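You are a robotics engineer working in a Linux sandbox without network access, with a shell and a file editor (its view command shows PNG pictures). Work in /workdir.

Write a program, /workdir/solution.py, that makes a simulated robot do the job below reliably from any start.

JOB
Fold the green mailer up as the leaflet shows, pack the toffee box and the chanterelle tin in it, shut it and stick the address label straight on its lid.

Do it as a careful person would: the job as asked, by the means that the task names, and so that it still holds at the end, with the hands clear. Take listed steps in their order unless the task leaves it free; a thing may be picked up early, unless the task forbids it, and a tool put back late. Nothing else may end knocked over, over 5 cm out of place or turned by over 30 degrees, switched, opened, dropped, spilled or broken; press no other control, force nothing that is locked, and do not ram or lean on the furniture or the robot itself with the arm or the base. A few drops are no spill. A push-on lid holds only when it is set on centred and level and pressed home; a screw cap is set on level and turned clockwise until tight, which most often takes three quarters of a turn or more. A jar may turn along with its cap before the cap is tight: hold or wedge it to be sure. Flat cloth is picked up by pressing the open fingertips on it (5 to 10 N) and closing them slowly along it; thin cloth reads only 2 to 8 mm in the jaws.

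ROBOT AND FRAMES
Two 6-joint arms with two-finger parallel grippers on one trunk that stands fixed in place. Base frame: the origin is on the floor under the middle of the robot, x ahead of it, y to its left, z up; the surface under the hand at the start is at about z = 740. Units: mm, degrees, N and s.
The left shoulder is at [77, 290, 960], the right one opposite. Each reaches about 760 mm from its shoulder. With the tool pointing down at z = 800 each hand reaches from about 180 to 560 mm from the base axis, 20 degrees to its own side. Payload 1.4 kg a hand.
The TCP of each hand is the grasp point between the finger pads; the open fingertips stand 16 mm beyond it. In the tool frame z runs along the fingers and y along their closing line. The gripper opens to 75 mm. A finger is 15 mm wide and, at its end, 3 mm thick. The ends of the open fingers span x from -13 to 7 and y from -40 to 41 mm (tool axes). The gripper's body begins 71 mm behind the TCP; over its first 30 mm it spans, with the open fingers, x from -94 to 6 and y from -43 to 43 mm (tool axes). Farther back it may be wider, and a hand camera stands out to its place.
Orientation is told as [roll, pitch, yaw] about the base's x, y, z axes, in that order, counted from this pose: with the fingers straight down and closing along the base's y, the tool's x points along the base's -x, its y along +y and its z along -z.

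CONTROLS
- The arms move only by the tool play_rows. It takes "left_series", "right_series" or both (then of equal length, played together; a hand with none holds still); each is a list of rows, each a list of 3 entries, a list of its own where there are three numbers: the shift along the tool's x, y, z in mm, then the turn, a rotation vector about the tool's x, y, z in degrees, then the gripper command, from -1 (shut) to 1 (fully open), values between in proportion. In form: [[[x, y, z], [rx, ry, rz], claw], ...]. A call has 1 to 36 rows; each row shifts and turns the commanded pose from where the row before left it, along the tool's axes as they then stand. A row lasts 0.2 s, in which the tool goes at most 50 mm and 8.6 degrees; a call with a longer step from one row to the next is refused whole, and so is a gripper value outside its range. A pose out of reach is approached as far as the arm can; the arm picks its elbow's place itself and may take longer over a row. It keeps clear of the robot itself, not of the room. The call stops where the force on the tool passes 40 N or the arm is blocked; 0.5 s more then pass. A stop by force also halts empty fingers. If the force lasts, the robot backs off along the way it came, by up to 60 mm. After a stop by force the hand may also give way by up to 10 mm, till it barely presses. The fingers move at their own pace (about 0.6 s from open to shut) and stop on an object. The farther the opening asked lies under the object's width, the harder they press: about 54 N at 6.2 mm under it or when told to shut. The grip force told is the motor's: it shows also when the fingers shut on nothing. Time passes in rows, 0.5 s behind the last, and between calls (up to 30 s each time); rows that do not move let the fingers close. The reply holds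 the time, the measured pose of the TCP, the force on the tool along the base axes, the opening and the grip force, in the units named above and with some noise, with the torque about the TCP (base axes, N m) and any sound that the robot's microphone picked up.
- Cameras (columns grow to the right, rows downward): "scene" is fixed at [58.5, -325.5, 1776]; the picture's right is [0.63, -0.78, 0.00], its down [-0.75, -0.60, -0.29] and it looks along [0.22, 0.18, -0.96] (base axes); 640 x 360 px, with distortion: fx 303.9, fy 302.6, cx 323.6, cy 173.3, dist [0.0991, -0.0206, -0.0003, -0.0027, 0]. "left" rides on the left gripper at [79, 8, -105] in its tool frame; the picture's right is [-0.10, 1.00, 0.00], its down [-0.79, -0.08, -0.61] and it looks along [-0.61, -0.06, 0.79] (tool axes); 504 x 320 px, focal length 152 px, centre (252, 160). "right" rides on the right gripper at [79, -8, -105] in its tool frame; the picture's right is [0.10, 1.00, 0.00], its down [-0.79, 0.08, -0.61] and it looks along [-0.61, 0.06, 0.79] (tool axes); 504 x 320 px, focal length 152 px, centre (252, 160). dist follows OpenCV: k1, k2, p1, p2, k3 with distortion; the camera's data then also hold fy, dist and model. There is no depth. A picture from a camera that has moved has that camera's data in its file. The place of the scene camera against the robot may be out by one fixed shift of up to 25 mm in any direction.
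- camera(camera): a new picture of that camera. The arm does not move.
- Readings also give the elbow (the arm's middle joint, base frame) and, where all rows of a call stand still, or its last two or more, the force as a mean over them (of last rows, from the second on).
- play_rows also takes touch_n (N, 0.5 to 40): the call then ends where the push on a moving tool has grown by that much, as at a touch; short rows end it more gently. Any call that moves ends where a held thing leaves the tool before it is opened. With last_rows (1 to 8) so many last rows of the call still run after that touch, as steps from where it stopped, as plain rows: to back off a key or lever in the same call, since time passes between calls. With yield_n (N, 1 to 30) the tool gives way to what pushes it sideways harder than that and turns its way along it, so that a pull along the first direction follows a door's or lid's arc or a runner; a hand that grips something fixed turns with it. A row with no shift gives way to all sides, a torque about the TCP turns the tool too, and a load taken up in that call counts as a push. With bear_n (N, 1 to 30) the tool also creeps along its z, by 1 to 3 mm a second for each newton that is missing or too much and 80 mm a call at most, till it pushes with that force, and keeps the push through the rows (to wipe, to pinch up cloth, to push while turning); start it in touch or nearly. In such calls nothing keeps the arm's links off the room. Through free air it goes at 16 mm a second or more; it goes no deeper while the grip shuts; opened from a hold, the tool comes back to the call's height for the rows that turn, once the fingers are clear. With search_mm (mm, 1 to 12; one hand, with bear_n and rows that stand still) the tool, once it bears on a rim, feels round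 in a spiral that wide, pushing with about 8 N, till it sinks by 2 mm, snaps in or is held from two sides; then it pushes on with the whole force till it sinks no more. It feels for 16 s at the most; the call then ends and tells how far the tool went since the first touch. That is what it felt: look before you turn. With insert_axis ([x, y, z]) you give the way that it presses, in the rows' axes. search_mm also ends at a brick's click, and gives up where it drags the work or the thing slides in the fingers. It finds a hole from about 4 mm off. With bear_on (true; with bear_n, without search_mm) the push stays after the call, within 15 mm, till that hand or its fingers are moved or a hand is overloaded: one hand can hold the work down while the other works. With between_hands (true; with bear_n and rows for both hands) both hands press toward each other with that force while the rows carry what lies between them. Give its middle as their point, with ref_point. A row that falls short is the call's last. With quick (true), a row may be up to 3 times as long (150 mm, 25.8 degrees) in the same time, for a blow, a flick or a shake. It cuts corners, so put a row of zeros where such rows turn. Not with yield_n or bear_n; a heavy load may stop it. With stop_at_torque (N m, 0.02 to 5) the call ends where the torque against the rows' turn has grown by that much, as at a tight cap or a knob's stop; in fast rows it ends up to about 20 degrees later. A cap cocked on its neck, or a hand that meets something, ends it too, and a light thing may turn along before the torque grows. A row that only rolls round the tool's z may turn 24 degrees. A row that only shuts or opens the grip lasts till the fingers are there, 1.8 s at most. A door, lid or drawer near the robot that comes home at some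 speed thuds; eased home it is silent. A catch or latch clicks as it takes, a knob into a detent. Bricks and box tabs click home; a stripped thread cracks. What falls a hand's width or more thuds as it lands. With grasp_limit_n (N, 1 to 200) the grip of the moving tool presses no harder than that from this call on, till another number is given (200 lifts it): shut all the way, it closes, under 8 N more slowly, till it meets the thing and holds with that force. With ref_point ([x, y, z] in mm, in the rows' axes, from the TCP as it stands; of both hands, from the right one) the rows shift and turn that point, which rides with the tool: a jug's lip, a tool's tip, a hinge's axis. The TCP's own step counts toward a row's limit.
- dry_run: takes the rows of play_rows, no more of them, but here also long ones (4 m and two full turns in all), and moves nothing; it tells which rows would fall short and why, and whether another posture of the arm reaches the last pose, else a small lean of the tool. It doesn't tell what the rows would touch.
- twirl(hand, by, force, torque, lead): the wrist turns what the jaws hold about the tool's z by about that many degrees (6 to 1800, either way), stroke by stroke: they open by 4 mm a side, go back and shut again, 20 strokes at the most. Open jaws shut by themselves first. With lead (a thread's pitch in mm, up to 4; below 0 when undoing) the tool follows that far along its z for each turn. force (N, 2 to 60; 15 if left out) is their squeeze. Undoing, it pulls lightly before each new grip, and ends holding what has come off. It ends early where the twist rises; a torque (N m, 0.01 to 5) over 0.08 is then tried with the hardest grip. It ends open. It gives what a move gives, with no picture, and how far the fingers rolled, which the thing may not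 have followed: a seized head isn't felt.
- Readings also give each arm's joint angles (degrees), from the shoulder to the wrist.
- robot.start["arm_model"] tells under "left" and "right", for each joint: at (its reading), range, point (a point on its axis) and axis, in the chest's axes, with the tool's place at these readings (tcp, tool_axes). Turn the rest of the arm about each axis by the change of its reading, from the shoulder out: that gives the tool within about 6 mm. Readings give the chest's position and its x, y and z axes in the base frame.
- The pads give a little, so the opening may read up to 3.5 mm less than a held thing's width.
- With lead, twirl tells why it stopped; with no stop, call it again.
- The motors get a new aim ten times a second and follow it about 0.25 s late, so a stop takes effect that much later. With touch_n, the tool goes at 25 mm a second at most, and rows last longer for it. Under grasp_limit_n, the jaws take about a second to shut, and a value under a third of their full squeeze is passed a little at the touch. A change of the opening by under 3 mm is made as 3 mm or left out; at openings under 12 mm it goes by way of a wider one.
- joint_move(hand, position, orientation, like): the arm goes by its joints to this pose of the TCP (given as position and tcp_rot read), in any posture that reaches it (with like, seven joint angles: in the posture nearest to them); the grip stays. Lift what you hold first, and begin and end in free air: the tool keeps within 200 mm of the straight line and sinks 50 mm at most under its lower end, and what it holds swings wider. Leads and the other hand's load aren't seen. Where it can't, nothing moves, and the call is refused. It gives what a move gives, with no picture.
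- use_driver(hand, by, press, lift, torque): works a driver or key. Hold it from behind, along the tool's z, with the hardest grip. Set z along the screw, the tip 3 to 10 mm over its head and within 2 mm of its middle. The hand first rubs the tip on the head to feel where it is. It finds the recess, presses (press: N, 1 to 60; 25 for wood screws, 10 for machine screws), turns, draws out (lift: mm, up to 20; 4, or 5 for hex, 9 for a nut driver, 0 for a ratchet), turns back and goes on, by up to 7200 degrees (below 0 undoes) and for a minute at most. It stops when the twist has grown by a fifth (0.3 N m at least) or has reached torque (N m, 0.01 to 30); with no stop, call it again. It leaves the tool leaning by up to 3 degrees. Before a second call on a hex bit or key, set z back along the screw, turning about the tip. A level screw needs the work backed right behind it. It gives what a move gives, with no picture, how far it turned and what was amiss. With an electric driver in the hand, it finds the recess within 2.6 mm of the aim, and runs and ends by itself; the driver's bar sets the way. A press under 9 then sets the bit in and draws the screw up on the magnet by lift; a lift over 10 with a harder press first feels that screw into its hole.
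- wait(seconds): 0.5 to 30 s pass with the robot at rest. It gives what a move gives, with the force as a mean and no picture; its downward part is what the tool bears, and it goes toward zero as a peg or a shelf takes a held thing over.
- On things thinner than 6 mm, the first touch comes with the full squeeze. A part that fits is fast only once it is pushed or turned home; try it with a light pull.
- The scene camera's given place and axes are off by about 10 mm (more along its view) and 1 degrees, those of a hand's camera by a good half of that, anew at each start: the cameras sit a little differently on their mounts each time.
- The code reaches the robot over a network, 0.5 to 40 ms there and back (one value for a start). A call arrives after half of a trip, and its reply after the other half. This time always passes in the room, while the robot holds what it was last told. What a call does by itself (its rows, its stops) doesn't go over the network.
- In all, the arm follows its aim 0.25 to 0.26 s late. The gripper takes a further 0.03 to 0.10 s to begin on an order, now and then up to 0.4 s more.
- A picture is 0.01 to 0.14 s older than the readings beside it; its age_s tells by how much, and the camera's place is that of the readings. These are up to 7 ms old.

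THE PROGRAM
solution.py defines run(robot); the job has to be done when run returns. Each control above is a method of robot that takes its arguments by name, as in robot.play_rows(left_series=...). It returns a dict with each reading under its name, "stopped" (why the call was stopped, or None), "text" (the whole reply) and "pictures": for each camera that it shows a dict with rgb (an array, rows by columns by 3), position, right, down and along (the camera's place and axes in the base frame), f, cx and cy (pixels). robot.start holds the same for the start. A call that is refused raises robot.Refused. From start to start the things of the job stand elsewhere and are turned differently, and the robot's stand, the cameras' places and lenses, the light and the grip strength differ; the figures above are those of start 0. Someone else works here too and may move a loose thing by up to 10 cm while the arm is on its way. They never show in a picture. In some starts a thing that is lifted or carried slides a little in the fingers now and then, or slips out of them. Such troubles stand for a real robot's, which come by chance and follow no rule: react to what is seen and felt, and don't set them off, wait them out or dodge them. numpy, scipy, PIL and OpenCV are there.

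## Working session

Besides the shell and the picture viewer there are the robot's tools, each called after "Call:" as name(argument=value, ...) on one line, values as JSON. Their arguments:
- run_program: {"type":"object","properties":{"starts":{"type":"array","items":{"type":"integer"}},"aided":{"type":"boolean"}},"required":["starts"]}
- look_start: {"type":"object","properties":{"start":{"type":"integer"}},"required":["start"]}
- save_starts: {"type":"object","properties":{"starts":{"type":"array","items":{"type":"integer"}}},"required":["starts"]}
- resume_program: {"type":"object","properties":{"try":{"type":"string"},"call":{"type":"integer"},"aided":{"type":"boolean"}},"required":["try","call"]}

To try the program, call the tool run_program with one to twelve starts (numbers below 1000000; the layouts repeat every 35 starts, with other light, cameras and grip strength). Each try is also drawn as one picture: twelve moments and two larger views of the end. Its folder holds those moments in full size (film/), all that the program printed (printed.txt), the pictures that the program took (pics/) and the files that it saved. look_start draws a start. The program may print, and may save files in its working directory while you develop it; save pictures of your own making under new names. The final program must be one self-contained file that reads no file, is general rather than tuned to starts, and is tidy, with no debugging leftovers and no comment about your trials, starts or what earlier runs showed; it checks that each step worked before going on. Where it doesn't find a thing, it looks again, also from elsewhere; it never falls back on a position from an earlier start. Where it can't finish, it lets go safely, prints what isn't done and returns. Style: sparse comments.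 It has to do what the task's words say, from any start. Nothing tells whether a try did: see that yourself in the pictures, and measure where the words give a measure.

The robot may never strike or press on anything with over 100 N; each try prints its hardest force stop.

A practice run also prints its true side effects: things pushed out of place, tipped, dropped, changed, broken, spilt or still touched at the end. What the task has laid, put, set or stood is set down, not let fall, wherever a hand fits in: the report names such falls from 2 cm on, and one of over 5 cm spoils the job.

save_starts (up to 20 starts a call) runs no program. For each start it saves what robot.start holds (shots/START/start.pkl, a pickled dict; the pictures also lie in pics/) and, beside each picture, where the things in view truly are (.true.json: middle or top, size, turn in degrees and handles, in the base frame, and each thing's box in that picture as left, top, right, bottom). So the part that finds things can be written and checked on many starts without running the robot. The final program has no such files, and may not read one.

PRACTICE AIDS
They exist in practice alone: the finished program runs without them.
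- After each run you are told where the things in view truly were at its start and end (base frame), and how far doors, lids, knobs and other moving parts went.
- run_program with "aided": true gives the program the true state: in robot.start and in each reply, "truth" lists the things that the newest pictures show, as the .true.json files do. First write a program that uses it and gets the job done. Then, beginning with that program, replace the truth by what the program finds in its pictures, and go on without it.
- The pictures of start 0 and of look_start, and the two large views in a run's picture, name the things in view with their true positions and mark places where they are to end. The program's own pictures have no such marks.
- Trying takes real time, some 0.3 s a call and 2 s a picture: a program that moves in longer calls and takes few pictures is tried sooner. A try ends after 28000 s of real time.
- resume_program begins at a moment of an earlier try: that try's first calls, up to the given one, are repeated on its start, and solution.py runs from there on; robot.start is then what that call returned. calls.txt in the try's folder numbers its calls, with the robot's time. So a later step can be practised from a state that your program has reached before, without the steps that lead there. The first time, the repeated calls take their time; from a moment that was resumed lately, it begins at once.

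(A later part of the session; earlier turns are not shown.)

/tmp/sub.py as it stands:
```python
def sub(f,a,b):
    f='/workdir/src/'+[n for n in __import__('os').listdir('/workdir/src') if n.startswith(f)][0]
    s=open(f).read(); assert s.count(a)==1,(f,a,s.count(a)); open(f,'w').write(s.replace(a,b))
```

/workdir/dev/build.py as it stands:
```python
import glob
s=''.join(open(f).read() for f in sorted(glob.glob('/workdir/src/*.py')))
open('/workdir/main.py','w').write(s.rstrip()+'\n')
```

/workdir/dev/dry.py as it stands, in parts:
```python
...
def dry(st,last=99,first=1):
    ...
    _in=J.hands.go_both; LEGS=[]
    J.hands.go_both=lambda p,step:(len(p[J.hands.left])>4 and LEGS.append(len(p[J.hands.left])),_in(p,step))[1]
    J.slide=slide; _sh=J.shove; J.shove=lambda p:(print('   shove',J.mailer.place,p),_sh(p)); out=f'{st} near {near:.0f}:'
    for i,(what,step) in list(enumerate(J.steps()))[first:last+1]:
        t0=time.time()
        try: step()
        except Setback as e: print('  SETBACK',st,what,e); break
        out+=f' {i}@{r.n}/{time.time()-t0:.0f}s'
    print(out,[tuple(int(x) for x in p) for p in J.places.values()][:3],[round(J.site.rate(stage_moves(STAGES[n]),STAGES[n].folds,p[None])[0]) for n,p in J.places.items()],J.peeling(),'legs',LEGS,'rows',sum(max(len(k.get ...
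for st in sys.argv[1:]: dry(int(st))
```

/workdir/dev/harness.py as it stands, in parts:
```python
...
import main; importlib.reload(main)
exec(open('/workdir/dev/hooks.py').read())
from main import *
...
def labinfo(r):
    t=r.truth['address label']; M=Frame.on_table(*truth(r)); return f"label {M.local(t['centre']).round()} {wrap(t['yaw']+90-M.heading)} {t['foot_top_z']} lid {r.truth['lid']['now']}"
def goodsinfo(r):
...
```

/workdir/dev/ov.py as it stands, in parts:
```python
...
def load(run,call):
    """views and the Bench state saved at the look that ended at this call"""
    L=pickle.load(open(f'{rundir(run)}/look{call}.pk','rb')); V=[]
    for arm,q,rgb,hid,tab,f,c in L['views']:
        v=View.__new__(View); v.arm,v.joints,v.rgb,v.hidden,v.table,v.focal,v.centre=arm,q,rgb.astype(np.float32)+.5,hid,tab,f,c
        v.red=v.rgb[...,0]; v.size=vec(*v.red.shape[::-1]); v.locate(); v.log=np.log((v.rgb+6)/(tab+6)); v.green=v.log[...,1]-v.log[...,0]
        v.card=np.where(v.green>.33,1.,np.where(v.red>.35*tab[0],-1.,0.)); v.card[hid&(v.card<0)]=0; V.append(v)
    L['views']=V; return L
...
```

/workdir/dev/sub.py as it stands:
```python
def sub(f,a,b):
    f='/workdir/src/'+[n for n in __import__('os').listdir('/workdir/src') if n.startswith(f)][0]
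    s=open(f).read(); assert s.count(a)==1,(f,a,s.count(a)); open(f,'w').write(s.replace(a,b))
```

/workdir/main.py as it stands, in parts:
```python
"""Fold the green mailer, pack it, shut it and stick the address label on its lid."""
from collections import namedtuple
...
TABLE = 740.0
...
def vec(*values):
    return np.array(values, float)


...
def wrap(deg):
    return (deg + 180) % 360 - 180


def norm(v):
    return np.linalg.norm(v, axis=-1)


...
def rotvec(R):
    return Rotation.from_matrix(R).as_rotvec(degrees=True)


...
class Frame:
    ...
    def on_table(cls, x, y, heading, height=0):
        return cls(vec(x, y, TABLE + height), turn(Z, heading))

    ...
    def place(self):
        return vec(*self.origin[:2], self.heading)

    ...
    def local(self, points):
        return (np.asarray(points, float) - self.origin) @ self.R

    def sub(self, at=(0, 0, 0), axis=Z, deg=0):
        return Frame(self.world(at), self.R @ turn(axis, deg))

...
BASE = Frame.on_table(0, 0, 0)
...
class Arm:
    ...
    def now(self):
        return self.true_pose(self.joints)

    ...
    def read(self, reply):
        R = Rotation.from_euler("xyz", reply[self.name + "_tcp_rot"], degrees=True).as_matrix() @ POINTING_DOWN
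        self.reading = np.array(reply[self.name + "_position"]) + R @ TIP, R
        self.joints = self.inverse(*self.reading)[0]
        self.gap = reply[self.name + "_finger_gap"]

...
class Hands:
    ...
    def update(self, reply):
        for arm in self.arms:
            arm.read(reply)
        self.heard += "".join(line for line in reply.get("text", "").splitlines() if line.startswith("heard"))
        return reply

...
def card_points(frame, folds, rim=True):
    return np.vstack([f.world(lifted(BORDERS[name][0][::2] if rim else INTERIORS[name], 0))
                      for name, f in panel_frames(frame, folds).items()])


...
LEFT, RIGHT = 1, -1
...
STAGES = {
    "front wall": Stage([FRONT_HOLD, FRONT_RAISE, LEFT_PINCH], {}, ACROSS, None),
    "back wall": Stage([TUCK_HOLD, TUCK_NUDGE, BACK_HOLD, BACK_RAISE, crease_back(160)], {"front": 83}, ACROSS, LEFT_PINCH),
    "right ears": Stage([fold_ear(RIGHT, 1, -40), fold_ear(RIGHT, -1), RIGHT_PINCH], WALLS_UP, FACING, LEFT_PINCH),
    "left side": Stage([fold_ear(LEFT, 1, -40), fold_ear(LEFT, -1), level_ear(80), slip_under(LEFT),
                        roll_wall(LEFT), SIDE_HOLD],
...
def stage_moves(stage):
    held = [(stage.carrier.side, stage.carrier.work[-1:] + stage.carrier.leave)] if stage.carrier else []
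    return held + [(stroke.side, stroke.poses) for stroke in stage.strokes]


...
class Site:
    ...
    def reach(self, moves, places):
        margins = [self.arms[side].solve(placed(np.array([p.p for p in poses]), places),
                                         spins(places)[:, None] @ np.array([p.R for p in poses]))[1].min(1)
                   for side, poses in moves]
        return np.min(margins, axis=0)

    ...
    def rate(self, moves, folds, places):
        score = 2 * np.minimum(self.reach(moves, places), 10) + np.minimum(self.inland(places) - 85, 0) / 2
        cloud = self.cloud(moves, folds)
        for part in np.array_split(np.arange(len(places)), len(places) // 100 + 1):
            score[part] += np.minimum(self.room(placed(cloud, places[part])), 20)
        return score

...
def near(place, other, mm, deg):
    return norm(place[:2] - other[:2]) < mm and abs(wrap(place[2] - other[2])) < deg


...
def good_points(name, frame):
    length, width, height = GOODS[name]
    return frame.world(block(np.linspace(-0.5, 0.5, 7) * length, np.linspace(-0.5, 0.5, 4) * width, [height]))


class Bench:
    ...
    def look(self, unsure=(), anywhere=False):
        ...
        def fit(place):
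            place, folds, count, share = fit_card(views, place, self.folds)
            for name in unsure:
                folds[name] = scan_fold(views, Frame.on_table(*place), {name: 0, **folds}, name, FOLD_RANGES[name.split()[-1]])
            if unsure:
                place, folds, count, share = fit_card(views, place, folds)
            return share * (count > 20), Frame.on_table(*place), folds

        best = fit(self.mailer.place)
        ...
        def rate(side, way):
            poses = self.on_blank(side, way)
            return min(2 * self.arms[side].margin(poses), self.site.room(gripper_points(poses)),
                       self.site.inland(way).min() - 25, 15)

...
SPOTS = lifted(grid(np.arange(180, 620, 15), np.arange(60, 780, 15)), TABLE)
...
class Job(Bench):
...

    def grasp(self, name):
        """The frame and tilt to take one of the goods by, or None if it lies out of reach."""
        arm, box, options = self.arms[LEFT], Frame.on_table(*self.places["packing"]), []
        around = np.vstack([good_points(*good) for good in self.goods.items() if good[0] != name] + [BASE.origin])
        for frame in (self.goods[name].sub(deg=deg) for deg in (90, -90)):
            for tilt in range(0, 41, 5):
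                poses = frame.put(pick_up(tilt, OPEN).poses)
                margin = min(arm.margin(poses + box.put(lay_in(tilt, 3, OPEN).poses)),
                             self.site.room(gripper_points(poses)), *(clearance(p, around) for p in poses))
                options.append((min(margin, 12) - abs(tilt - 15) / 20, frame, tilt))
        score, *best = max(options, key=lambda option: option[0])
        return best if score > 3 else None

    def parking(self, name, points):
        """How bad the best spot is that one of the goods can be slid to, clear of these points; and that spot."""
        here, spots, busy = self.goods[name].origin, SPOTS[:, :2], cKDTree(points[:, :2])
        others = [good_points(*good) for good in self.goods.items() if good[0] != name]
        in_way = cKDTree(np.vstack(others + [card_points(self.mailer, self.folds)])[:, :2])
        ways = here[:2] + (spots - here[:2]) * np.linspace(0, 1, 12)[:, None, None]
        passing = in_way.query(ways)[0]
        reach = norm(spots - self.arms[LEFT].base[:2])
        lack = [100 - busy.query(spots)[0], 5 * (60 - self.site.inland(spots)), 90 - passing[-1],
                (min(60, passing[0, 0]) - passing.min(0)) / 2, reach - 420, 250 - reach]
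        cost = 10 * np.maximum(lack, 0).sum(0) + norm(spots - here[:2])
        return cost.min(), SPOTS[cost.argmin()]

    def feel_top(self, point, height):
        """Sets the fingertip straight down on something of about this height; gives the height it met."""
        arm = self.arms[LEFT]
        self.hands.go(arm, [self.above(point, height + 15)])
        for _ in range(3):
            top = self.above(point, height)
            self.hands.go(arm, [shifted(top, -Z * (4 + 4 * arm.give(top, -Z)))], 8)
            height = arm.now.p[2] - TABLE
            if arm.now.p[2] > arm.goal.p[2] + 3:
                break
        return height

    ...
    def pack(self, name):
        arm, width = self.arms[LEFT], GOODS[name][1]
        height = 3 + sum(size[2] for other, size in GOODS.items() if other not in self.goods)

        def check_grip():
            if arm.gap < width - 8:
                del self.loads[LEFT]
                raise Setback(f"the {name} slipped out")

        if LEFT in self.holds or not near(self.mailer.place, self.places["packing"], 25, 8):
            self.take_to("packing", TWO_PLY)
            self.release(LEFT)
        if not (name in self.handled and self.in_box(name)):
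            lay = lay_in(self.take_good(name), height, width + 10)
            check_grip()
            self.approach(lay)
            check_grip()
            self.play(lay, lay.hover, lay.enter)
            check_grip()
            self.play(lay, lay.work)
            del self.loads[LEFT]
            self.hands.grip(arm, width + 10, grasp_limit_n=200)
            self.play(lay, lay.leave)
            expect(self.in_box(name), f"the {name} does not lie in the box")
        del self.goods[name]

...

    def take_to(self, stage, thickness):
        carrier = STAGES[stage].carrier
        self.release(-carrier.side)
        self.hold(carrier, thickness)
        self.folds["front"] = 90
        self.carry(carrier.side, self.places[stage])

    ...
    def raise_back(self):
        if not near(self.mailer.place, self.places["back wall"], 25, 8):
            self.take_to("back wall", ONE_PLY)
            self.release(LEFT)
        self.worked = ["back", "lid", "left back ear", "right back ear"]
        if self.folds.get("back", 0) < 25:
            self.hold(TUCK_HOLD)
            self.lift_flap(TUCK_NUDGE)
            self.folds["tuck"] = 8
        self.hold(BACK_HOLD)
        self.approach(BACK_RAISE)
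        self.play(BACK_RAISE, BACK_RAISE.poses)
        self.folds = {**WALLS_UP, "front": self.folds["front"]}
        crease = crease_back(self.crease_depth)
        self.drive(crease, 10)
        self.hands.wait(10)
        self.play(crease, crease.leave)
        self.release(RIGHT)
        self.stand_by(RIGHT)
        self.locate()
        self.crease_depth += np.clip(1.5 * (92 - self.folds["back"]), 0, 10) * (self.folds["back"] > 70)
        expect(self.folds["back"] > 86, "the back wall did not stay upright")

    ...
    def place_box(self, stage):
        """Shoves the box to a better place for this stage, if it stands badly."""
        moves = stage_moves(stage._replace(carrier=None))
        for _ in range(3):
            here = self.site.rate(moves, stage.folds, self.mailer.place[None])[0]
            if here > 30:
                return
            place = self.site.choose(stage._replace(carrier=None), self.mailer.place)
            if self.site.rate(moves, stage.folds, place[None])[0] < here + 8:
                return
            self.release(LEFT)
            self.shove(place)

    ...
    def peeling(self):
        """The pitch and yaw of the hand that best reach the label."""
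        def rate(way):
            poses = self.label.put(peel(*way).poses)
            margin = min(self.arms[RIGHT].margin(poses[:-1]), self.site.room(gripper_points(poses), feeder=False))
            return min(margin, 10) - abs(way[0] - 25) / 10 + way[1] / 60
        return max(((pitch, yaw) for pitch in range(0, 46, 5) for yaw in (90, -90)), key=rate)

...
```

```bash
cd /workdir; ls runs/102_start41/pics | tail -12; ls runs/102_start44/pics | tail -12; tail -32 runs/102_start41/log.txt | cut -c1-220; python3 - <<'E'
import cv2,glob,numpy as np
ims=[]
for d,n in(('102_start41',(339,341)),('102_start44',(338,340))):
    row=[]
    for k in n:
        f=glob.glob(f'runs/{d}/pics/*{k}*right*.png')
        print(f)
E
```

```text
382_right.json
382_right.png
384_right.json
384_right.png
391_right.json
391_right.png
392_right.json
392_right.png
399_left.json
399_left.png
400_right.json
400_right.png
381_right.json
381_right.png
383_right.json
383_right.png
389_right.json
389_right.png
390_right.json
390_right.png
397_left.json
397_left.png
398_right.json
398_right.png
 [305] look True [389. -15.   4.] d [ 0. -0. -1.] err [ -6. -12.  -2.] [(206, 0.88)] fr85/90 ba90/91 li4/4 tu70/68 lfe80/90 rfe77/90 lbe82/90 rbe79/90 lo89/90 ro85/90 lw104/104 rw97/99
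 [306] l  off [ 1.5  2.9 -1.9] F [  0.   0. -12.] felt [-0.  4. 16.] gap 0.0
 [308] look True [388. -12.   5.] d [-2.  3.  1.] err [-3. -8. -2.] [(91, 0.87)] fr79/90 ba91/91 li5/4 tu68/68 lfe80/90 rfe77/90 lbe82/90 rbe79/90 lo89/90 ro85/90 lw105/104 rw97/99
 [309] r  off [ 3.3 -1.6 -0.4] F [ 2.  0. -3.] felt [3. 3. 2.] gap 60.0
 [310] r  off [ 3.  -2.2  0.1] F [ 2.  0. -3.] felt [-3. -2.  2.] gap 60.0
 [311] r  off [ 3.9 -2.3 -0.4] F [ 3.  0. -3.] felt [2. 0. 2.] gap 56.2
 [312] r  off [ 6.  -2.3  1.7] F [ 4.  0. -2.] felt [2. 2. 1.] gap 47.3
 [313] r  off [ 8.6 -0.8  3.4] F [ 4.  0. -2.] felt [0. 1. 1.] gap 44.6
  > 314 ['stopped in row 3 (right hand): the held thing left the tool; the commanded pose is now the measured one']
 [315] r  off [6.4 0.9 3.4] F [ 2.  0. -3.] felt [4. 3. 1.] gap 43.9
  > 316 ['stopped in row 2 (right hand): the held thing left the tool; the commanded pose is now the measured one']
 [317] r  off [5.4 1.8 4.4] F [ 2.  0. -3.] felt [1. 1. 3.] gap 41.4
  > 318 ['stopped in row 2 (right hand): the held thing left the tool; the commanded pose is now the measured one']
 [319] r  off [5.  2.4 3.7] F [ 2.  0. -3.] felt [2. 1. 2.] gap 39.1
 [320] r  off [5.  2.5 3.9] F [ 2.  0. -3.] felt [2. 1. 4.] gap 39.1
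  > 321 ['stopped in row 2 (right hand): the held thing left the tool; the commanded pose is now the measured one']
 [322] r  off [-10.7 -13.6  -6.9] F [ -0.  -0. -18.] felt [-6. -0. 24.] gap 69.9
 [329] look True [381. -18.   4.] d [-7. -6. -1.] err [ -6. -11.  -2.] [(367, 0.91), (366, 0.91)] fr86/89 ba91/91 li90/92 tu90/88 lfe79/90 rfe80/90 lbe82/90 rbe82/90 lo89/90 ro88/90 lw90/103 rw90/99
## 11 ok @329 98s [387.  -7.   6.] fr89 ba91 li92 tu88 lfe90 lbe90 lw103 lo90 lr90 li89 rfe90 rbe90 rw99 ro90 rr91 ri89  
== 12 stick the label on
 [332] look True [382. -17.   3.] d [ 1.  1. -1.] err [ -5. -10.  -3.] [(399, 0.89)] fr92/89 ba90/91 li90/92 tu90/88 lfe85/90 rfe83/90 lbe85/90 rbe82/90 lo90/90 ro86/90 lw90/103 rw90/99
 [333] l  off [ 3.4 -2.6 -0.4] F [  0.   0. -12.] felt [-2.  0. 15.] gap 0.0
 [335] label True [ 385. -303.   18.] err [-14. -12.] -2.3 (25, 90)
  whiteness 0.12
 [341] look False [382. -17.   3.] d [0. 0. 0.] err [ -5. -10.  -3.] [(156, 0.56), (156, 0.56)] fr92/89 ba90/91 li90/92 tu90/88 lfe85/90 rfe83/90 lbe85/90 rbe82/90 lo90/90 ro86/90 lw90/103 rw90/99
  > 343 ['stopped in row 23 (right hand): the held thing left the tool; the commanded pose is now the measured one']
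## 12 ok @345 88s [387.  -7.   6.] fr90 ba91 li92 tu88 lfe90 lbe90 lw103 lo90 lr90 li89 rfe90 rbe90 rw99 ro90 rr91 ri89 label [ 21. -25.  63.] -4.0 [800.0, 806.0] lid 91.5 
== 13 rub the label down
 [347] look True [381. -18.   4.] d [-1. -2.  1.] err [ -6. -11.  -2.] [(150, 0.77), (150, 0.77)] fr92/90 ba90/91 li90/92 tu90/88 lfe85/90 rfe83/90 lbe85/90 rbe82/90 lo88/90 ro87/90 lw90/103 rw90/99
  whiteness 1.0
 [356] look True [379. -21.   3.] d [-3. -2. -1.] err [-6. -9. -2.] [(337, 0.67), (339, 0.67), (338, 0.67), (339, 0.67)] fr90/89 ba91/91 li90/91 tu86/88 lfe82/90 rfe79/90 lbe82/90 rbe79/90 lo91/90 ro84/90 lw90/103 rw90/9
## 13 ok @356 51s [385. -12.   5.] fr89 ba91 li91 tu88 lfe90 lbe90 lw103 lo90 lr90 li89 rfe90 rbe90 rw99 ro90 rr91 ri89 label [ 21. -25.  63.] -3.0 [800.0, 806.0] lid 91.3 
[]
['runs/102_start41/pics/341_right.png']
[]
['runs/102_start44/pics/340_right.png']
```

```bash
cd /workdir; ls runs/102_start41/pics | tail -26 | tr '\n' ' '; ls runs/102_start44/pics | tail -26| tr '\n' ' '; tail -28 runs/102_start41/calls.txt | cut -c1-100
```

```text
346_right.json 346_right.png 349_right.json 349_right.png 371_left.json 371_left.png 372_right.json 372_right.png 374_left.json 374_left.png 375_right.json 375_right.png 378_right.json 378_right.png 382_right.json 382_right.png 384_right.json 384_right.png 391_right.json 391_right.png 392_right.json 392_right.png 399_left.json 399_left.png 400_right.json 400_right.png 365_left.json 365_left.png 366_right.json 366_right.png 370_left.json 370_left.png 371_right.json 371_right.png 373_left.json 373_left.png 374_right.json 374_right.png 377_right.json 377_right.png 381_right.json 381_right.png 383_right.json 383_right.png 389_right.json 389_right.png 390_right.json 390_right.png 397_left.json 397_left.png 398_right.json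 398_right.png 335 710.2 s camera
336 717.4 s play_rows
337 718.9 s wait
338 723.2 s play_rows
339 723.2 s camera
340 725.8 s play_rows
341 725.8 s camera
342 729.0 s play_rows
343 734.4 s play_rows
344 735.5 s play_rows
345 742.6 s play_rows
346 745.5 s play_rows
347 745.5 s camera
348 746.1 s camera
349 748.6 s play_rows
350 749.8 s play_rows
351 754.7 s play_rows
352 761.4 s play_rows
353 768.3 s play_rows
354 771.1 s play_rows
355 771.1 s camera
356 771.2 s camera
357 773.7 s play_rows
358 775.2 s play_rows
359 775.9 s play_rows
360 777.6 s play_rows
361 778.8 s play_rows
362 779.9 s play_rows
```

```bash
cd /workdir; python3 - <<'E'
import cv2,glob,numpy as np
rows=[]
for d,n in(('102_start41',(378,382,384)),('102_start44',(377,381,383))):
    rows.append(np.hstack([cv2.imread(f'runs/{d}/pics/{k}_right.png') for k in n]))
cv2.imwrite('/tmp/v.png',np.vstack(rows))
E
```

```text
(no output)
```

View /tmp/v.png

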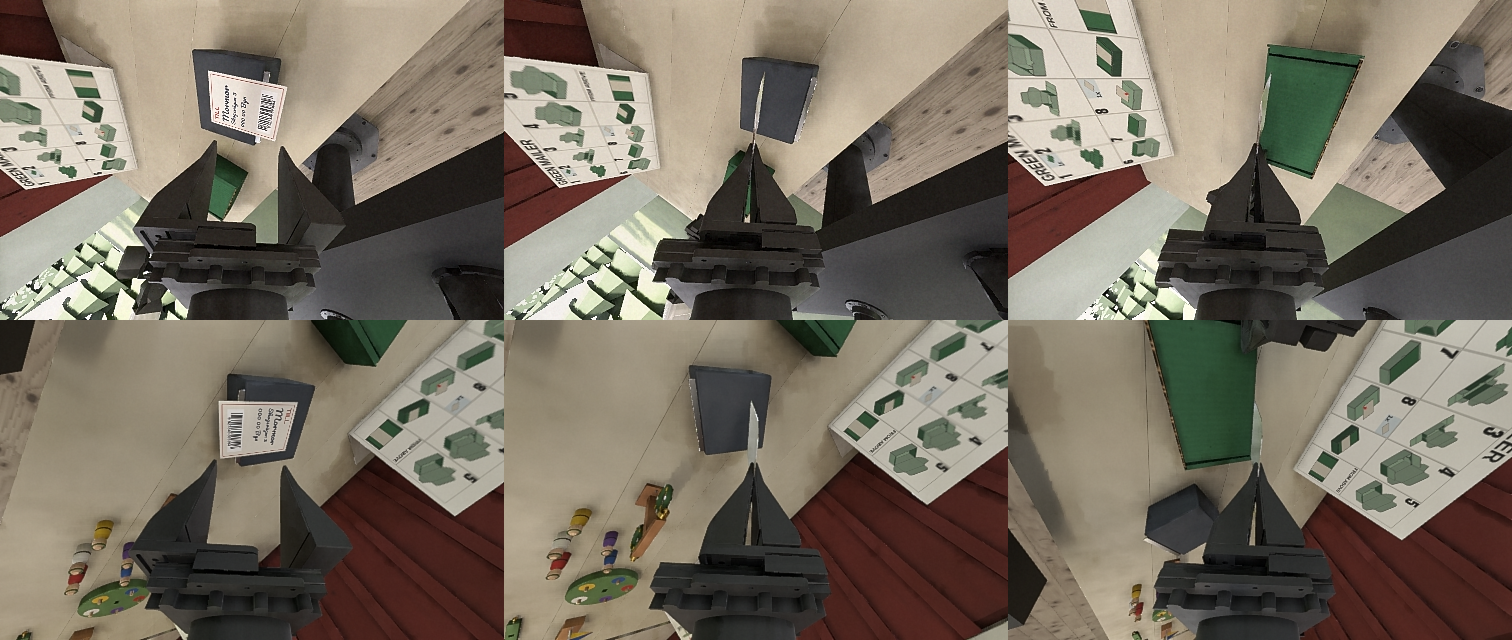

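```bash
cd /workdir; cat > /tmp/lb2.py <<'E'
import sys; sys.path.insert(0,'/workdir')
import main; from main import *
exec(open('/workdir/dev/hooks.py').read())
for d in sorted(glob.glob('runs/*/step12.pk')):
    d=d[:-10]
    if int(d[5:8])<int(sys.argv[1]): continue
    try:
        job,n2,tr=pickle.load(open(d+'/step12.pk','rb'))
        st,lg=pickle.load(open(d+'/rec.pk','rb'))
    except Exception as e: print(d,e); continue
    T={}; out=[]; arm=job.hands.right; seq=[]
    for i,(name,kw,r) in enumerate(lg):
        T.update({t['name'].replace('green mailer ',''):t for t in r.get('truth',[])})
        if name!='camera' and 'right_position' in r: arm.read(r)
        if 'address label' in T and 'lid' in T:
            l=T['address label']; m=T['green mailer']; M=Frame.on_table(*m['centre'][:2],m['yaw']+90,62)
            if name=='play_rows' and 'right_series' in kw and l['foot_top_z'][1]-l['foot_top_z'][0]>1 and l['centre'][2]>790 and norm(M.local(l['centre'])[:2])<70:
                seq.append(f"{M.local(l['centre']).round().astype(int)}z{l['foot_top_z'][0]-802:.0f}..{l['foot_top_z'][1]-802:.0f} t{(job.mailer.local(arm.now.p)-[0,0,62]).round().astype(int)[[0,2]]}")
    j=pickle.load(open(d+'/step12.pk','rb'))[0]
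    print(d[5:],j.peeling(),'err',(j.mailer.origin-M.origin).round()[:2],' | '.join(seq[:4]))
E
python3 /tmp/lb2.py 90
```

```text
094_start29 (25, 90) err [-4. 10.] [ 20 -15  84]z30..139 t[ 14 120] | [ 26 -16  54]z2..107 t[14 87] | [ 10 -16  20]z1..40 t[-25  21] | [  0 -16   1]z-1..3 t[-94  71]
095_start14 (25, 90) err [  6. -13.] [ 23 -15  83]z29..137 t[ 12 118] | [ 26 -13  53]z2..104 t[14 85] | [ 12 -15  20]z2..38 t[-25  19] | [  2 -15   0]z-3..3 t[-96  69]
095_start17 (25, 90) err [ 3. 17.] [ 22 -12  82]z28..136 t[ 13 119] | [ 31 -11  53]z1..105 t[15 88] | [ 14 -15  20]z2..38 t[-25  21] | [  4 -15   0]z-3..3 t[-96  72]
099_start38 (25, -90) err [ 8. 12.] [ 21 -21  87]z33..141 t[ 11 121] | [ 27 -16  55]z2..108 t[15 88] | [ 11 -15  22]z2..42 t[-27  22] | [  0 -14   1]z0..3 t[-96  72]
099_start47 (25, 90) err [-14.  -5.] [ 23 -16  85]z31..139 t[ 14 119] | [ 28 -13  55]z2..108 t[15 87] | [ 14 -14  21]z2..41 t[-25  21] | [  4 -14   0]z-3..3 t[-95  72]
099_start5 (25, 90) err [-2.  3.] [ 22 -11  83]z28..137 t[ 13 119] | [ 31 -10  53]z2..104 t[14 86] | [ 13 -11  20]z2..39 t[-26  21] | [  3 -11   0]z-3..3 t[-97  72]
100_start69 (35, 90) err [8. 6.] [ 20 -16  82]z28..137 t[ 12 119] | [ 30 -14  54]z2..106 t[15 87] | [ 14 -14  20]z1..40 t[-24  21] | [  4 -13   1]z-3..4 t[-96  71]
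101_start53 (25, 90) err [-15.   7.] [ 21 -13  82]z28..137 t[ 14 116] | [ 25 -13  55]z2..107 t[14 86] | [ 11 -14  21]z2..39 t[-26  17] | [  0 -15   1]z0..3 t[-95  70]
101_start66 (25, 90) err [ 4. 11.] [ 22 -15  86]z32..140 t[ 17 117] | [ 24 -15  57]z3..110 t[16 87] | [  7 -16  20]z0..40 t[-27  18] | [ -3 -16   1]z-1..2 t[-93  69]
101_start85 (25, 90) err [-11.  11.] [ 23 -16  87]z33..141 t[ 16 121] | [ 22 -18  55]z1..109 t[13 89] | [  8 -20  21]z0..43 t[-28  22] | [ -3 -20   1]z-1..4 t[-98  72]
102_start39 (25, 90) err [-10.  14.] [ 21 -18  86]z32..140 t[ 14 119] | [ 25 -13  55]z2..109 t[14 88] | [ 11 -14  22]z2..42 t[-28  22] | [  0 -13   1]z0..3 t[-96  72]
102_start41 (25, 90) err [-3. -5.] [ 21 -23  82]z23..140 t[ 15 117] | [ 28 -24  54]z0..108 t[14 85] | [ 21 -25   1]z-2..4 t[-30  19] | [ 21 -25   1]z-2..4 t[-28  19]
102_start44 (25, -90) err [-6. -1.] [ 22 -23  90]z36..143 t[ 12 120] | [ 24 -16  57]z4..111 t[15 87] | [ 10 -16  23]z2..44 t[-26  21] | [ -2 -16   1]z0..3 t[-95  73]
102_start59 (25, -90) err [ 1. -5.] [ 16 -18  86]z31..140 t[ 10 117] | [ 24 -19  54]z2..107 t[13 83] | [ 11 -18  21]z2..41 t[-25  19] | [ -1 -18   2]z0..3 t[-96  70]
102_start62 (25, 90) err [-7. -6.] [ 24 -18  85]z30..139 t[ 16 118] | [ 28 -17  55]z2..108 t[15 86] | [ 11 -18  21]z1..41 t[-26  20] | [  1 -18   1]z-1..3 t[-96  70]
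```

```bash
cd /workdir; cat > /tmp/lb3.py <<'E'
import sys; sys.path.insert(0,'/workdir')
import main; from main import *
exec(open('/workdir/dev/hooks.py').read())
ims=[]
for d in sys.argv[1:]:
    d='runs/'+d
    job,n2,tr=pickle.load(open(d+'/step12.pk','rb')); st,lg=pickle.load(open(d+'/rec.pk','rb'))
    cams=[r for name,kw,r in lg[:n2] if name=='camera'][-2:]
    fs=sorted(glob.glob(d+'/pics/*_right.png'))
    k=[i for i,(name,kw,r) in enumerate(lg) if name=='camera' and kw.get('camera')=='right']
    after=sum(i>=n2 for i in k)
    col=[]
    for f in fs[len(fs)-after-2:len(fs)-after]:
        im=cv2.imread(f)[30:190,190:330]; col.append(cv2.resize(im,None,fx=2.5,fy=2.5,interpolation=cv2.INTER_CUBIC))
    ims.append(np.vstack(col))
cv2.imwrite('/tmp/v.png',np.hstack(ims))
E
python3 /tmp/lb3.py 102_start41 102_start39 102_start62 101_start85 101_start66
```

```text
(no output)
```

View /tmp/v.png

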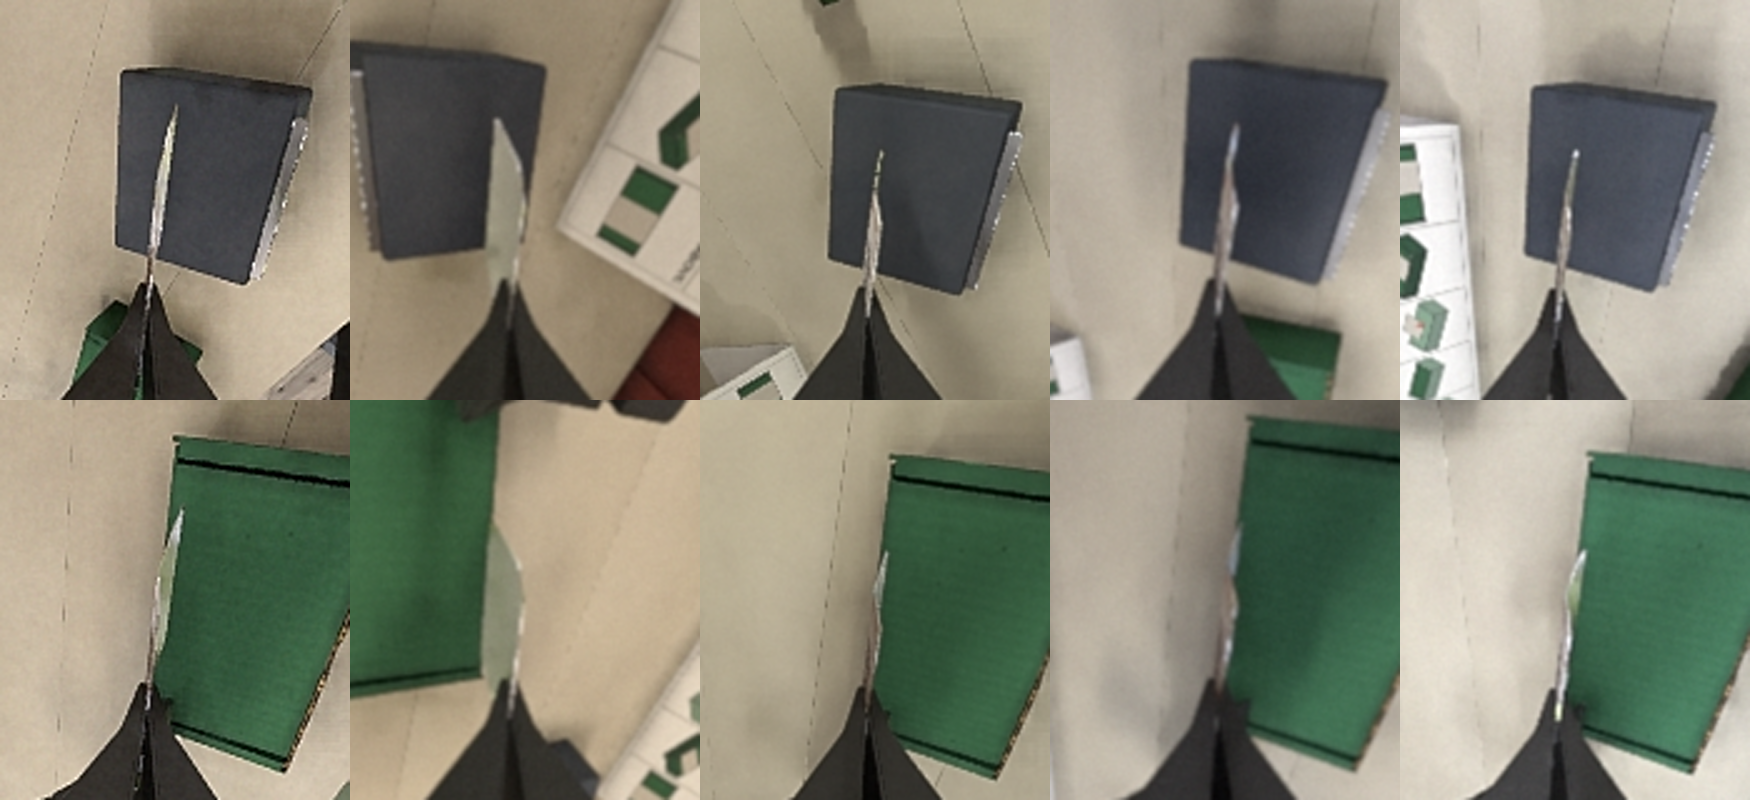

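```bash
cd /workdir; cat > /tmp/lb4.py <<'E'
import sys; sys.path.insert(0,'/workdir')
import main; from main import *
exec(open('/workdir/dev/hooks.py').read())
for d in sorted(glob.glob('runs/*/step12.pk')):
    d=d[:-10]
    if int(d[5:8])<int(sys.argv[1]): continue
    job,n2,tr=pickle.load(open(d+'/step12.pk','rb'))
    st,lg=pickle.load(open(d+'/rec.pk','rb'))
    arm=job.hands.right; T={}; H=[]
    for i,(name,kw,r) in enumerate(lg):
        T.update({t['name'].replace('green mailer ',''):t for t in r.get('truth',[])})
        if name!='camera' and 'right_position' in r: arm.read(r)
        if 'address label' in T: H.append((name,arm.now,T['address label']))
    k=[i for i,h in enumerate(H) if h[2]['foot_top_z'][1]>900][0]
    a,b=H[k-1],H[k]
    tl=Frame.on_table(*a[2]['centre'][:2],a[2]['yaw']+90)
    print(d[5:],job.label.place.round(),'true hd',wrap(a[2]['yaw']+90),'rot',(rotvec(b[1].R@a[1].R.T)@job.label.R).round(),'tool y in label',(np.degrees(np.arcsin(a[1].R[:,0]@job.label.R)))[[0,2]].round(),'z',a[2]['foot_top_z'],b[2]['foot_top_z'],'tipz',round(a[1].p[2]),round(b[1].p[2]),'yaw',a[2]['yaw'],b[2]['yaw'],'gap',a[1].gap,b[1].gap)
E
python3 /tmp/lb4.py 90; grep -i -E "slid|slip" runs/102_start41/*.txt | head
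```

```text
094_start29 [ 379. -210.    0.] true hd -2.0 rot [-0.  3.  0.] tool y in label [-0.  0.] z [815.0, 849.0] [858.0, 966.0] tipz 827 945 yaw -92.0 -92.0 gap 0.4 0.4
095_start14 [ 341. -247.   14.] true hd 16.0 rot [ 0.  3. -0.] tool y in label [0. 0.] z [815.0, 849.0] [857.0, 964.0] tipz 828 943 yaw -74.0 -74.0 gap 0.4 0.4
095_start17 [ 438. -359.    9.] true hd 7.0 rot [1. 3. 0.] tool y in label [-0.  1.] z [815.0, 849.0] [855.0, 962.0] tipz 831 945 yaw -83.0 -83.0 gap 0.3 0.3
099_start38 [ 478. -404.    9.] true hd 8.0 rot [0. 2. 0.] tool y in label [ 0. -1.] z [815.0, 849.0] [859.0, 966.0] tipz 829 946 yaw -82.0 -82.0 gap 0.3 0.3
099_start47 [ 510. -367.   12.] true hd 14.0 rot [1. 2. 0.] tool y in label [ 0. -1.] z [815.0, 849.0] [856.0, 963.0] tipz 829 943 yaw -76.0 -76.0 gap 0.3 0.3
099_start5 [ 397. -363.  -28.] true hd -28.0 rot [ 0.  2. -0.] tool y in label [-0.  1.] z [815.0, 849.0] [857.0, 964.0] tipz 829 945 yaw -118.0 -118.0 gap 0.3 0.3
100_start69 [ 603. -195.  -27.] true hd -28.0 rot [ 3. -1.  0.] tool y in label [-0.  0.] z [815.0, 846.0] [860.0, 960.0] tipz 828 943 yaw -118.0 -118.0 gap 1.0 0.5
101_start53 [ 602. -206.   25.] true hd 26.0 rot [ 1.  2. -0.] tool y in label [0. 1.] z [815.0, 849.0] [854.0, 961.0] tipz 827 940 yaw -64.0 -65.0 gap 0.2 0.2
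101_start66 [ 548. -239.    1.] true hd 0.0 rot [-0.  2. -1.] tool y in label [0. 0.] z [815.0, 849.0] [858.0, 965.0] tipz 826 942 yaw -90.0 -91.0 gap 0.4 0.4
101_start85 [ 372. -267.   -5.] true hd -6.0 rot [-0.  2. -1.] tool y in label [0. 0.] z [815.0, 850.0] [861.0, 968.0] tipz 828 946 yaw -96.0 -97.0 gap 0.5 0.5
102_start39 [ 598. -343.   17.] true hd 16.0 rot [0. 2. 0.] tool y in label [-0. -1.] z [815.0, 849.0] [860.0, 966.0] tipz 828 946 yaw -74.0 -74.0 gap 0.3 0.3
102_start41 [ 385. -303.   18.] true hd 20.0 rot [ 0.  3. -0.] tool y in label [0. 0.] z [815.0, 849.0] [852.0, 968.0] tipz 828 943 yaw -70.0 -74.0 gap 0.8 0.6
102_start44 [ 350. -352.   35.] true hd 37.0 rot [-0.  2.  0.] tool y in label [0. 0.] z [815.0, 849.0] [860.0, 967.0] tipz 827 945 yaw -53.0 -53.0 gap 0.4 0.4
102_start59 [ 549. -380.   18.] true hd 19.0 rot [0. 3. 0.] tool y in label [0. 0.] z [815.0, 849.0] [856.0, 963.0] tipz 826 941 yaw -71.0 -71.0 gap 0.4 0.4
102_start62 [ 383. -370.  -39.] true hd -36.0 rot [ 1.  3. -0.] tool y in label [-0.  1.] z [815.0, 850.0] [857.0, 966.0] tipz 827 943 yaw -126.0 -127.0 gap 0.4 0.4
```

```bash
cd /workdir; cat > /tmp/e1.py <<'E'
exec(open('/tmp/sub.py').read())
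sub('e','''            return share * (count > 20), Frame.on_table(*place), folds
''','''            enough = 20 if near(place, self.mailer.place, 20, 8) else 100
            return share * (count > enough), Frame.on_table(*place), folds
''')
sub('f','''    def take_to(self, stage, thickness):
''','''    def rating(self, stage, place):
        return self.site.rate(stage_moves(stage._replace(carrier=None)), stage.folds, place[None])[0]

    def stands_well(self, stage):
        here, planned = self.mailer.place, self.places[stage]
        return near(here, planned, 25, 8) and self.rating(STAGES[stage], here) > min(38, self.rating(STAGES[stage], planned) - 4)

    def take_to(self, stage, thickness):
''')
sub('f','''        if not near(self.mailer.place, self.places["back wall"], 25, 8):
''','''        if not self.stands_well("back wall"):
''')
sub('f','''        if LEFT in self.holds or not near(self.mailer.place, self.places["packing"], 25, 8):
''','''        if LEFT in self.holds or not self.stands_well("packing"):
''')
sub('f','''        moves = stage_moves(stage._replace(carrier=None))
        for _ in range(3):
            here = self.site.rate(moves, stage.folds, self.mailer.place[None])[0]
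''','''        for _ in range(3):
            here = self.rating(stage, self.mailer.place)
''')
sub('f','''            if self.site.rate(moves, stage.folds, place[None])[0] < here + 8:
''','''            if self.rating(stage, place) < here + 8:
''')
E
python3 /tmp/e1.py; python3 dev/build.py; cat > /tmp/c46.py <<'E'
import sys; sys.path.insert(0,'/workdir')
import main; from main import *
exec(open('/workdir/dev/hooks.py').read())
for d in sorted(glob.glob('runs/10[12]_*')):
    o=[d[5:]]
    for k,s in((2,'back wall'),(8,'packing')):
        try: job,n,tr=pickle.load(open(d+f'/step{k}.pk','rb'))
        except: continue
        o+=[s,job.mailer.place.round(),job.places[s],round(job.rating(STAGES[s],job.mailer.place)),round(job.rating(STAGES[s],job.places[s])),job.stands_well(s)]
    print(*o)
E
python3 /tmp/c46.py; grep -n -E "!!|FAILED|>|look" runs/102_start46/log.txt | tail -22 | cut -c1-200
```

```text
101_start53 back wall [382. -43.  91.] [386. -50.  90.] 38 40 True packing [395. -26.  -4.] [386. -20.  -5.] 32 40 False
101_start59 back wall [377. -61.  90.] [386. -65.  90.] 40 40 True
101_start66 back wall [397. -52.  91.] [386. -50.  90.] 40 40 True packing [388.   2.  -5.] [386.  10.  -5.] 40 40 True
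101_start85 back wall [365.  56. 114.] [362.  40.  95.] -21 37 False packing [389. 158.   2.] [386. 160.   0.] 40 40 True
102_start39 back wall [394. -65.  87.] [398. -65.  90.] 40 40 True packing [399. -56.  -4.] [398. -50.  -5.] 37 40 True
102_start41 back wall [376.  44.  89.] [386.  40.  90.] 40 40 True packing [389. 143.   2.] [386. 145.   0.] 40 40 True
102_start44 back wall [379.   1.  87.] [386.  -5.  90.] 40 40 True packing [416.  84.   1.] [410.  85.   0.] 35 40 False
102_start46 back wall [363. -50. 103.] [362. -50.  95.] -4 40 False
102_start56 back wall [360.  88. 110.] [362.  70.  90.] -21 38 False packing [390.  39.   1.] [386.  40.   0.] 40 40 True
102_start59 back wall [381. -65.  91.] [386. -65.  90.] 40 40 True packing [387. -70.  -8.] [386. -65. -10.] 39 40 True
102_start62 back wall [372. -35.  87.] [386. -35.  90.] 40 40 True packing [390.  65.   2.] [386.  70.   0.] 40 40 True
102_start64 back wall [385. 126.  87.] [386.  70.  90.] 8 40 False packing [391. 171.   2.] [386. 175.   0.] 40 40 True
54: [119] look True [362. -52. 102.] d [ 0. -2. -0.] err [-1.  1. -0.] [(86, 0.78), (87, 0.77)] fr84/83
57: [127] look True [360. -50. 102.] d [-2.  2.  0.] err [-3.  2.  0.] [(161, 0.7), (162, 0.7)] fr84/83 tu15/12
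59: [130] look True [362. -52. 102.] d [ 2. -2. -0.] err [-1.  0. -0.] [(115, 0.84)] fr84/81 tu16/12
60:  > 131 ["left hand out of reach, approached as far as the arm can: row 3 (row 3: the arm would meet the robot's body; short by 8.0 mm and 0.0 degrees)"]
61: [131] l FAILED off [-50.7 239.7 -26.2] F [ 1. -6. -1.] felt [-1.  0.  1.] gap 0.0
62:!! [131] Setback: the left hand was stopped.
63: [139] look True [362. -53. 102.] d [ 0. -1.  0.] err [-1. -1.  0.] [(301, 0.94), (313, 0.96)] fr85/81 tu9/12 ba-1/-0 li1/0 lbe1/0 rbe-4/0
64: [143] look True [362. -49. 102.] d [-0.  3.  0.] err [-1.  3.  0.] [(172, 0.89)] fr85/81 tu10/12 ba-1/-0 li3/0 lbe2/0 rbe-1/0
66: [146] look True [362. -51. 102.] d [-0. -2. -0.] err [-1.  1. -0.] [(81, 0.74), (83, 0.74)] fr85/81 tu9/12 ba-2/-0 li4/0 lbe4/0 rbe-1/0
69: [154] look True [360. -50. 102.] d [-2.  1.  0.] err [-3.  2.  0.] [(145, 0.69), (146, 0.67)] fr83/81 tu15/17 ba-1/-0 li3/0 lbe1/0 rbe-1/0
71: [157] look True [362. -50. 102.] d [ 2.  1. -0.] err [-1.  2. -0.] [(112, 0.83)] fr82/80 tu17/17 ba-2/-0 li4/0 lbe4/0 rbe0/0
72:  > 158 ["left hand out of reach, approached as far as the arm can: row 3 (row 3: the arm would meet the robot's body; short by 9.0 mm and 0.0 degrees)"]
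73: [158] l FAILED off [-51.3 239.7 -27.4] F [ 1. -6. -1.] felt [ 2.  1. -1.] gap 0.0
74:!! [158] Setback: the left hand was stopped.
75: [166] look True [363. -52. 102.] d [ 1. -3.  0.] err [-0. -0. -0.] [(308, 0.96), (305, 0.96)] fr84/80 tu12/17 ba-3/-0 li4/0 lbe2/0 rbe-4/0
76: [170] look True [362. -49. 102.] d [-1.  3.  0.] err [-1.  3.  0.] [(177, 0.89)] fr84/80 tu16/17 ba-2/-0 li4/0 lbe3/0 rbe-1/0
78: [173] look True [363. -50. 102.] d [ 1. -1. -0.] err [-0.  2.  0.] [(79, 0.74), (81, 0.74)] fr84/80 tu15/17 ba-3/-0 li4/0 lbe5/0 rbe-0/0
81: [181] look True [360. -50. 102.] d [-3.  0.  0.] err [-3.  1.  0.] [(146, 0.69), (147, 0.69)] fr81/80 tu19/22 ba-2/-0 li4/0 lbe3/0 rbe-0/0
83: [184] look True [363. -49. 102.] d [ 3.  0. -0.] err [-0.  2. -0.] [(114, 0.87)] fr81/79 tu23/22 ba-2/-0 li4/0 lbe4/0 rbe1/0
84:  > 185 ["left hand out of reach, approached as far as the arm can: row 3 (row 3: the arm would meet the robot's body; short by 5.0 mm and 0.0 degrees)"]
85: [185] l FAILED off [-49.4 240.4 -29.2] F [ 1. -6. -1.] felt [-1.  0.  1.] gap 0.0
86:!! [185] Setback: the left hand was stopped.
```

```bash
cd /workdir; grep -n -E "!!|FAILED|  >|good|^\{|^==" runs/102_start56/log.txt | tail -32 | cut -c1-700
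```

```text
1:== 0 find the mailer, the goods and the label
3:{'front wall': array([362.,  85., 110.]), 'back wall': array([362.,  70.,  90.]), 'right ears': array([374., 130.,  10.]), 'left side': array([374., 115., -10.]), 'right side': array([386.,  55.,  10.]), 'packing': array([386.,  40.,   0.]), 'flaps': array([386.,  25.,   0.]), 'shutting': array([386.,  -5.,   0.]), 'nudging': array([350.,  55.,  90.])} label [ 217.5 -232.6   -7.5] {'toffee box': array([465. , 347.1, 156.2]), 'chanterelle tin': array([292.8, 368.7,  52.5])} err [-22.7   1.8   0.7]
4:== 1 make room for folding
5: [29] good cha True [293. 370.  52.] err [-25.   2.] 0
7: [35] good cha True [253. 459.  51.] err [-25.   3.] 0
8: [37] good tof True [464. 349. 156.] err [-23.   4.] 0
10: [43] good tof True [388. 500. 157.] err [-24.   5.] 1
12:== 2 raise the front wall
48:== 3 raise the back wall
72:== 4 fold the right ears in
85:== 5 fold the left ears in
98:== 6 fold the left side wall
106:  > 207 ['stopped in row 1 (left hand): the held thing left the tool; the commanded pose is now the measured one']
107:  > 208 ['heard: click, click']
108:  > 209 ['stopped in row 9 (left hand): the force on the tool passed its limit at 42 N (the readings are from after the stop); the commanded pose is now the measured one']
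109: [209] l FAILED off [ 4.7 -4.9  9.1] F [  0.   0. -14.] felt [-3.  2. 10.] gap 8.7
111:== 7 fold the right side wall
120:  > 234 ['stopped in row 1 (right hand): the held thing left the tool; the commanded pose is now the measured one']
121:  > 235 ['stopped in row 1 (right hand): the held thing left the tool; the commanded pose is now the measured one']
122:  > 238 ['heard: click, click']
125:== 8 pack the toffee box
127: [248] good tof True [388. 499. 157.] err [-24.   4.] 1
132:== 9 pack the chanterelle tin
133:!! [261] Setback: the chanterelle tin is out of reach.
135:!! [269] Setback: the chanterelle tin is out of reach.
137:!! [277] Setback: the chanterelle tin is out of reach.
```

```bash
cd /workdir; cat > /tmp/e2.py <<'E'
exec(open('/tmp/sub.py').read())
sub('f','min(38, self.rating(STAGES[stage], planned) - 4)','min(31, self.rating(STAGES[stage], planned) - 5)')
sub('f','''    def grasp(self, name):
        """The frame and tilt to take one of the goods by, or None if it lies out of reach."""
        arm, box, options = self.arms[LEFT], Frame.on_table(*self.places["packing"]), []
        around = np.vstack([good_points(*good) for good in self.goods.items() if good[0] != name] + [BASE.origin])
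        for frame in (self.goods[name].sub(deg=deg) for deg in (90, -90)):
            for tilt in range(0, 41, 5):
''','''    def grasp(self, name, spot=None):
        """The frame and tilt to take one of the goods by, here or at another spot; None if it is out of reach."""
        arm, box, options = self.arms[LEFT], Frame.on_table(*self.places["packing"]), []
        around = np.vstack([good_points(*good) for good in self.goods.items() if good[0] != name] + [BASE.origin])
        lying = self.goods[name] if spot is None else Frame(spot, self.goods[name].R)
        for frame in (lying.sub(deg=deg) for deg in (90, -90)):
            for tilt in range(-10, 41, 5):
''')
sub('f','''        cost = 10 * np.maximum(lack, 0).sum(0) + norm(spots - here[:2])
        return cost.min(), SPOTS[cost.argmin()]
''','''        cost = 10 * np.maximum(lack, 0).sum(0) + norm(spots - here[:2])
        best = next((i for i in np.argsort(cost)[:40] if self.grasp(name, SPOTS[i])), cost.argmin())
        return cost[best], SPOTS[best]
''')
E
python3 /tmp/e2.py; python3 dev/build.py; cat > /tmp/c56.py <<'E'
import sys; sys.path.insert(0,'/workdir')
import main; from main import *
exec(open('/workdir/dev/hooks.py').read())
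job,n,tr=pickle.load(open('runs/102_start56/step8.pk','rb'))
n='chanterelle tin'; print(job.goods[n].place,job.grasp(n)); t=time.time(); print(job.parking(n,card_points(job.mailer,job.folds)),time.time()-t)
for y in range(560,200,-40): print(y,[ (g[1] if (g:=job.grasp(n,vec(x,y,TABLE))) else '-') for x in range(200,600,30)])
E
python3 /tmp/c56.py; time (seq 0 34 | xargs -P 8 -n 5 python3 /tmp/park.py | cut -c1-220)
```

```text
[253.  459.3  51.4] [<main.Frame object at 0x7f4eacb50530>, -5]
(np.float64(6.047706370964655), array([255., 465., 740.])) 0.07042622566223145
560 [5, 5, 15, 15, 15, 15, 15, 15, 15, 15, 20, 25, 40, '-']
520 [-10, 0, 0, 15, 15, 15, 15, 15, 15, 15, 15, 25, 40, '-']
480 [-10, -10, -5, 15, 15, 15, 15, 15, 15, 15, 15, 25, 40, '-']
440 [-10, -10, -5, 15, 15, 15, 15, 15, 15, 15, 15, 25, 40, '-']
400 ['-', -10, -5, 15, 15, 15, 15, 15, 15, 15, 15, 25, 40, '-']
360 ['-', -10, -5, 15, 15, 15, 15, 15, 15, 15, 15, 25, 40, '-']
320 ['-', -10, -5, 15, 15, 15, 15, 15, 15, 15, 15, 25, 40, '-']
280 ['-', -10, -5, 15, 15, 15, 15, 15, 15, 15, 15, 25, 40, '-']
240 ['-', -10, -5, 15, 15, 15, 15, 15, 15, 15, 15, 25, 40, '-']
5 cha[404 250]>[375 390] o71 b56 e65 | route [74, 100] |
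10 cha[458 313]>[480 315] o50 b129 e67 | route [47, 40] |
25 cha[288 382]>[285 420] o80 b77 e67 tof[463 336]>[435 435] o65 b28 e71 | route [68, 62] |
0 tof[475 174]>[480 330] o13 b45 e72 | route [86, 100] |
20 cha[316 350]>[315 420] o68 b125 e69 tof[441 236]>[465 420] o63 b8 e69 | route [104, 98] |
30 cha[299 189]>[315 345] o146 b39 e70 tof[546 130]>[480 345] o57 b48 e70 | route [98, 91] |
15 | route [17, 56] | tof[600 389]>[390 375] o9 b28 e94
6 cha[369 421]>[375 465] o112 b139 e64 tof[558 404]>[510 465] o57 b73 e64 | route [76, 86] |
26 tof[376 330]>[300 360] o66 b100 e72 | route [59, 4] |
1 cha[305 362]>[300 390] o105 b27 e67 tof[461 317]>[480 390] o115 b14 e67 | route [62, 55] |
31 tof[585 331]>[420 510] o2 b2 e59 | route [105, 117] |
11 tof[458 122]>[480 315] o42 b13 e62 cha[310 124]>[315 315] o59 b35 e62 | route [80, 84] |
21 cha[318 368]>[255 465] o73 b57 e85 tof[487 345]>[390 525] o44 b67 e61 | route [149, 89] |
16 cha[412 383]>[375 390] o56 b155 e60 | route [62, 92] |
27 | route [96, 113] |
7 cha[416 262]>[480 330] o62 b109 e65 | route [50, 61] |
12 tof[545 323]>[495 390] o37 b14 e76 | route [43, 26] |
32 cha[460 387]>[360 405] o78 b34 e58 | route [31, 57] |
2 tof[450 341]>[465 360] o62 b101 e64 cha[338 261]>[345 360] o46 b99 e64 | route [88, 110] |
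22 tof[387 278]>[375 330] o54 b44 e67 | route [54, 5] |
17 cha[377 292]>[375 375] o48 b123 e68 tof[501 246]>[510 360] o56 b98 e86 | route [81, 115] |
28 | route [128, 39] |
8 cha[362 292]>[360 345] o51 b46 e62 | route [76, 48] |
13 tof[435 302]>[480 330] o30 b164 e64 cha[321 255]>[315 330] o75 b72 e64 | route [89, 68] |
33 cha[373 217]>[480 315] o70 b43 e59 | route [43, 51] | tof[608 235]>[450 165] o21 b82 e147
3 cha[511 172]>[465 210] o45 b29 e150 | route [74, 1] |
23 tof[485 296]>[465 375] o78 b144 e64 cha[368 184]>[360 360] o51 b32 e62 | route [103, 100] |
18 cha[531 426]>[375 540] o78 b57 e60 | route [128, 173] | tof[685 481]>[465 405] o65 b206 e150
29 cha[374 446]>[375 540] o68 b46 e63 tof[543 460]>[450 450] o27 b24 e146 | route [29, 130] |
9 tof[448 443]>[405 405] o93 b14 e67 | route [14, 50] |
14 tof[394 369]>[345 465] o30 b42 e70 | route [85, 153] |
34 cha[517 452]>[375 555] o111 b123 e60 tof[672 307]>[450 435] o58 b11 e135 | route [74, 178] |
4 cha[395 333]>[375 390] o119 b74 e60 tof[608 248]>[510 360] o30 b8 e103 | route [95, 104] |
19 | route [41, 23] |
24 cha[513 121]>[465 375] o23 b39 e73 | route [38, 113] |
real	1m31.495s
user	2m55.427s
sys	0m3.966s
```

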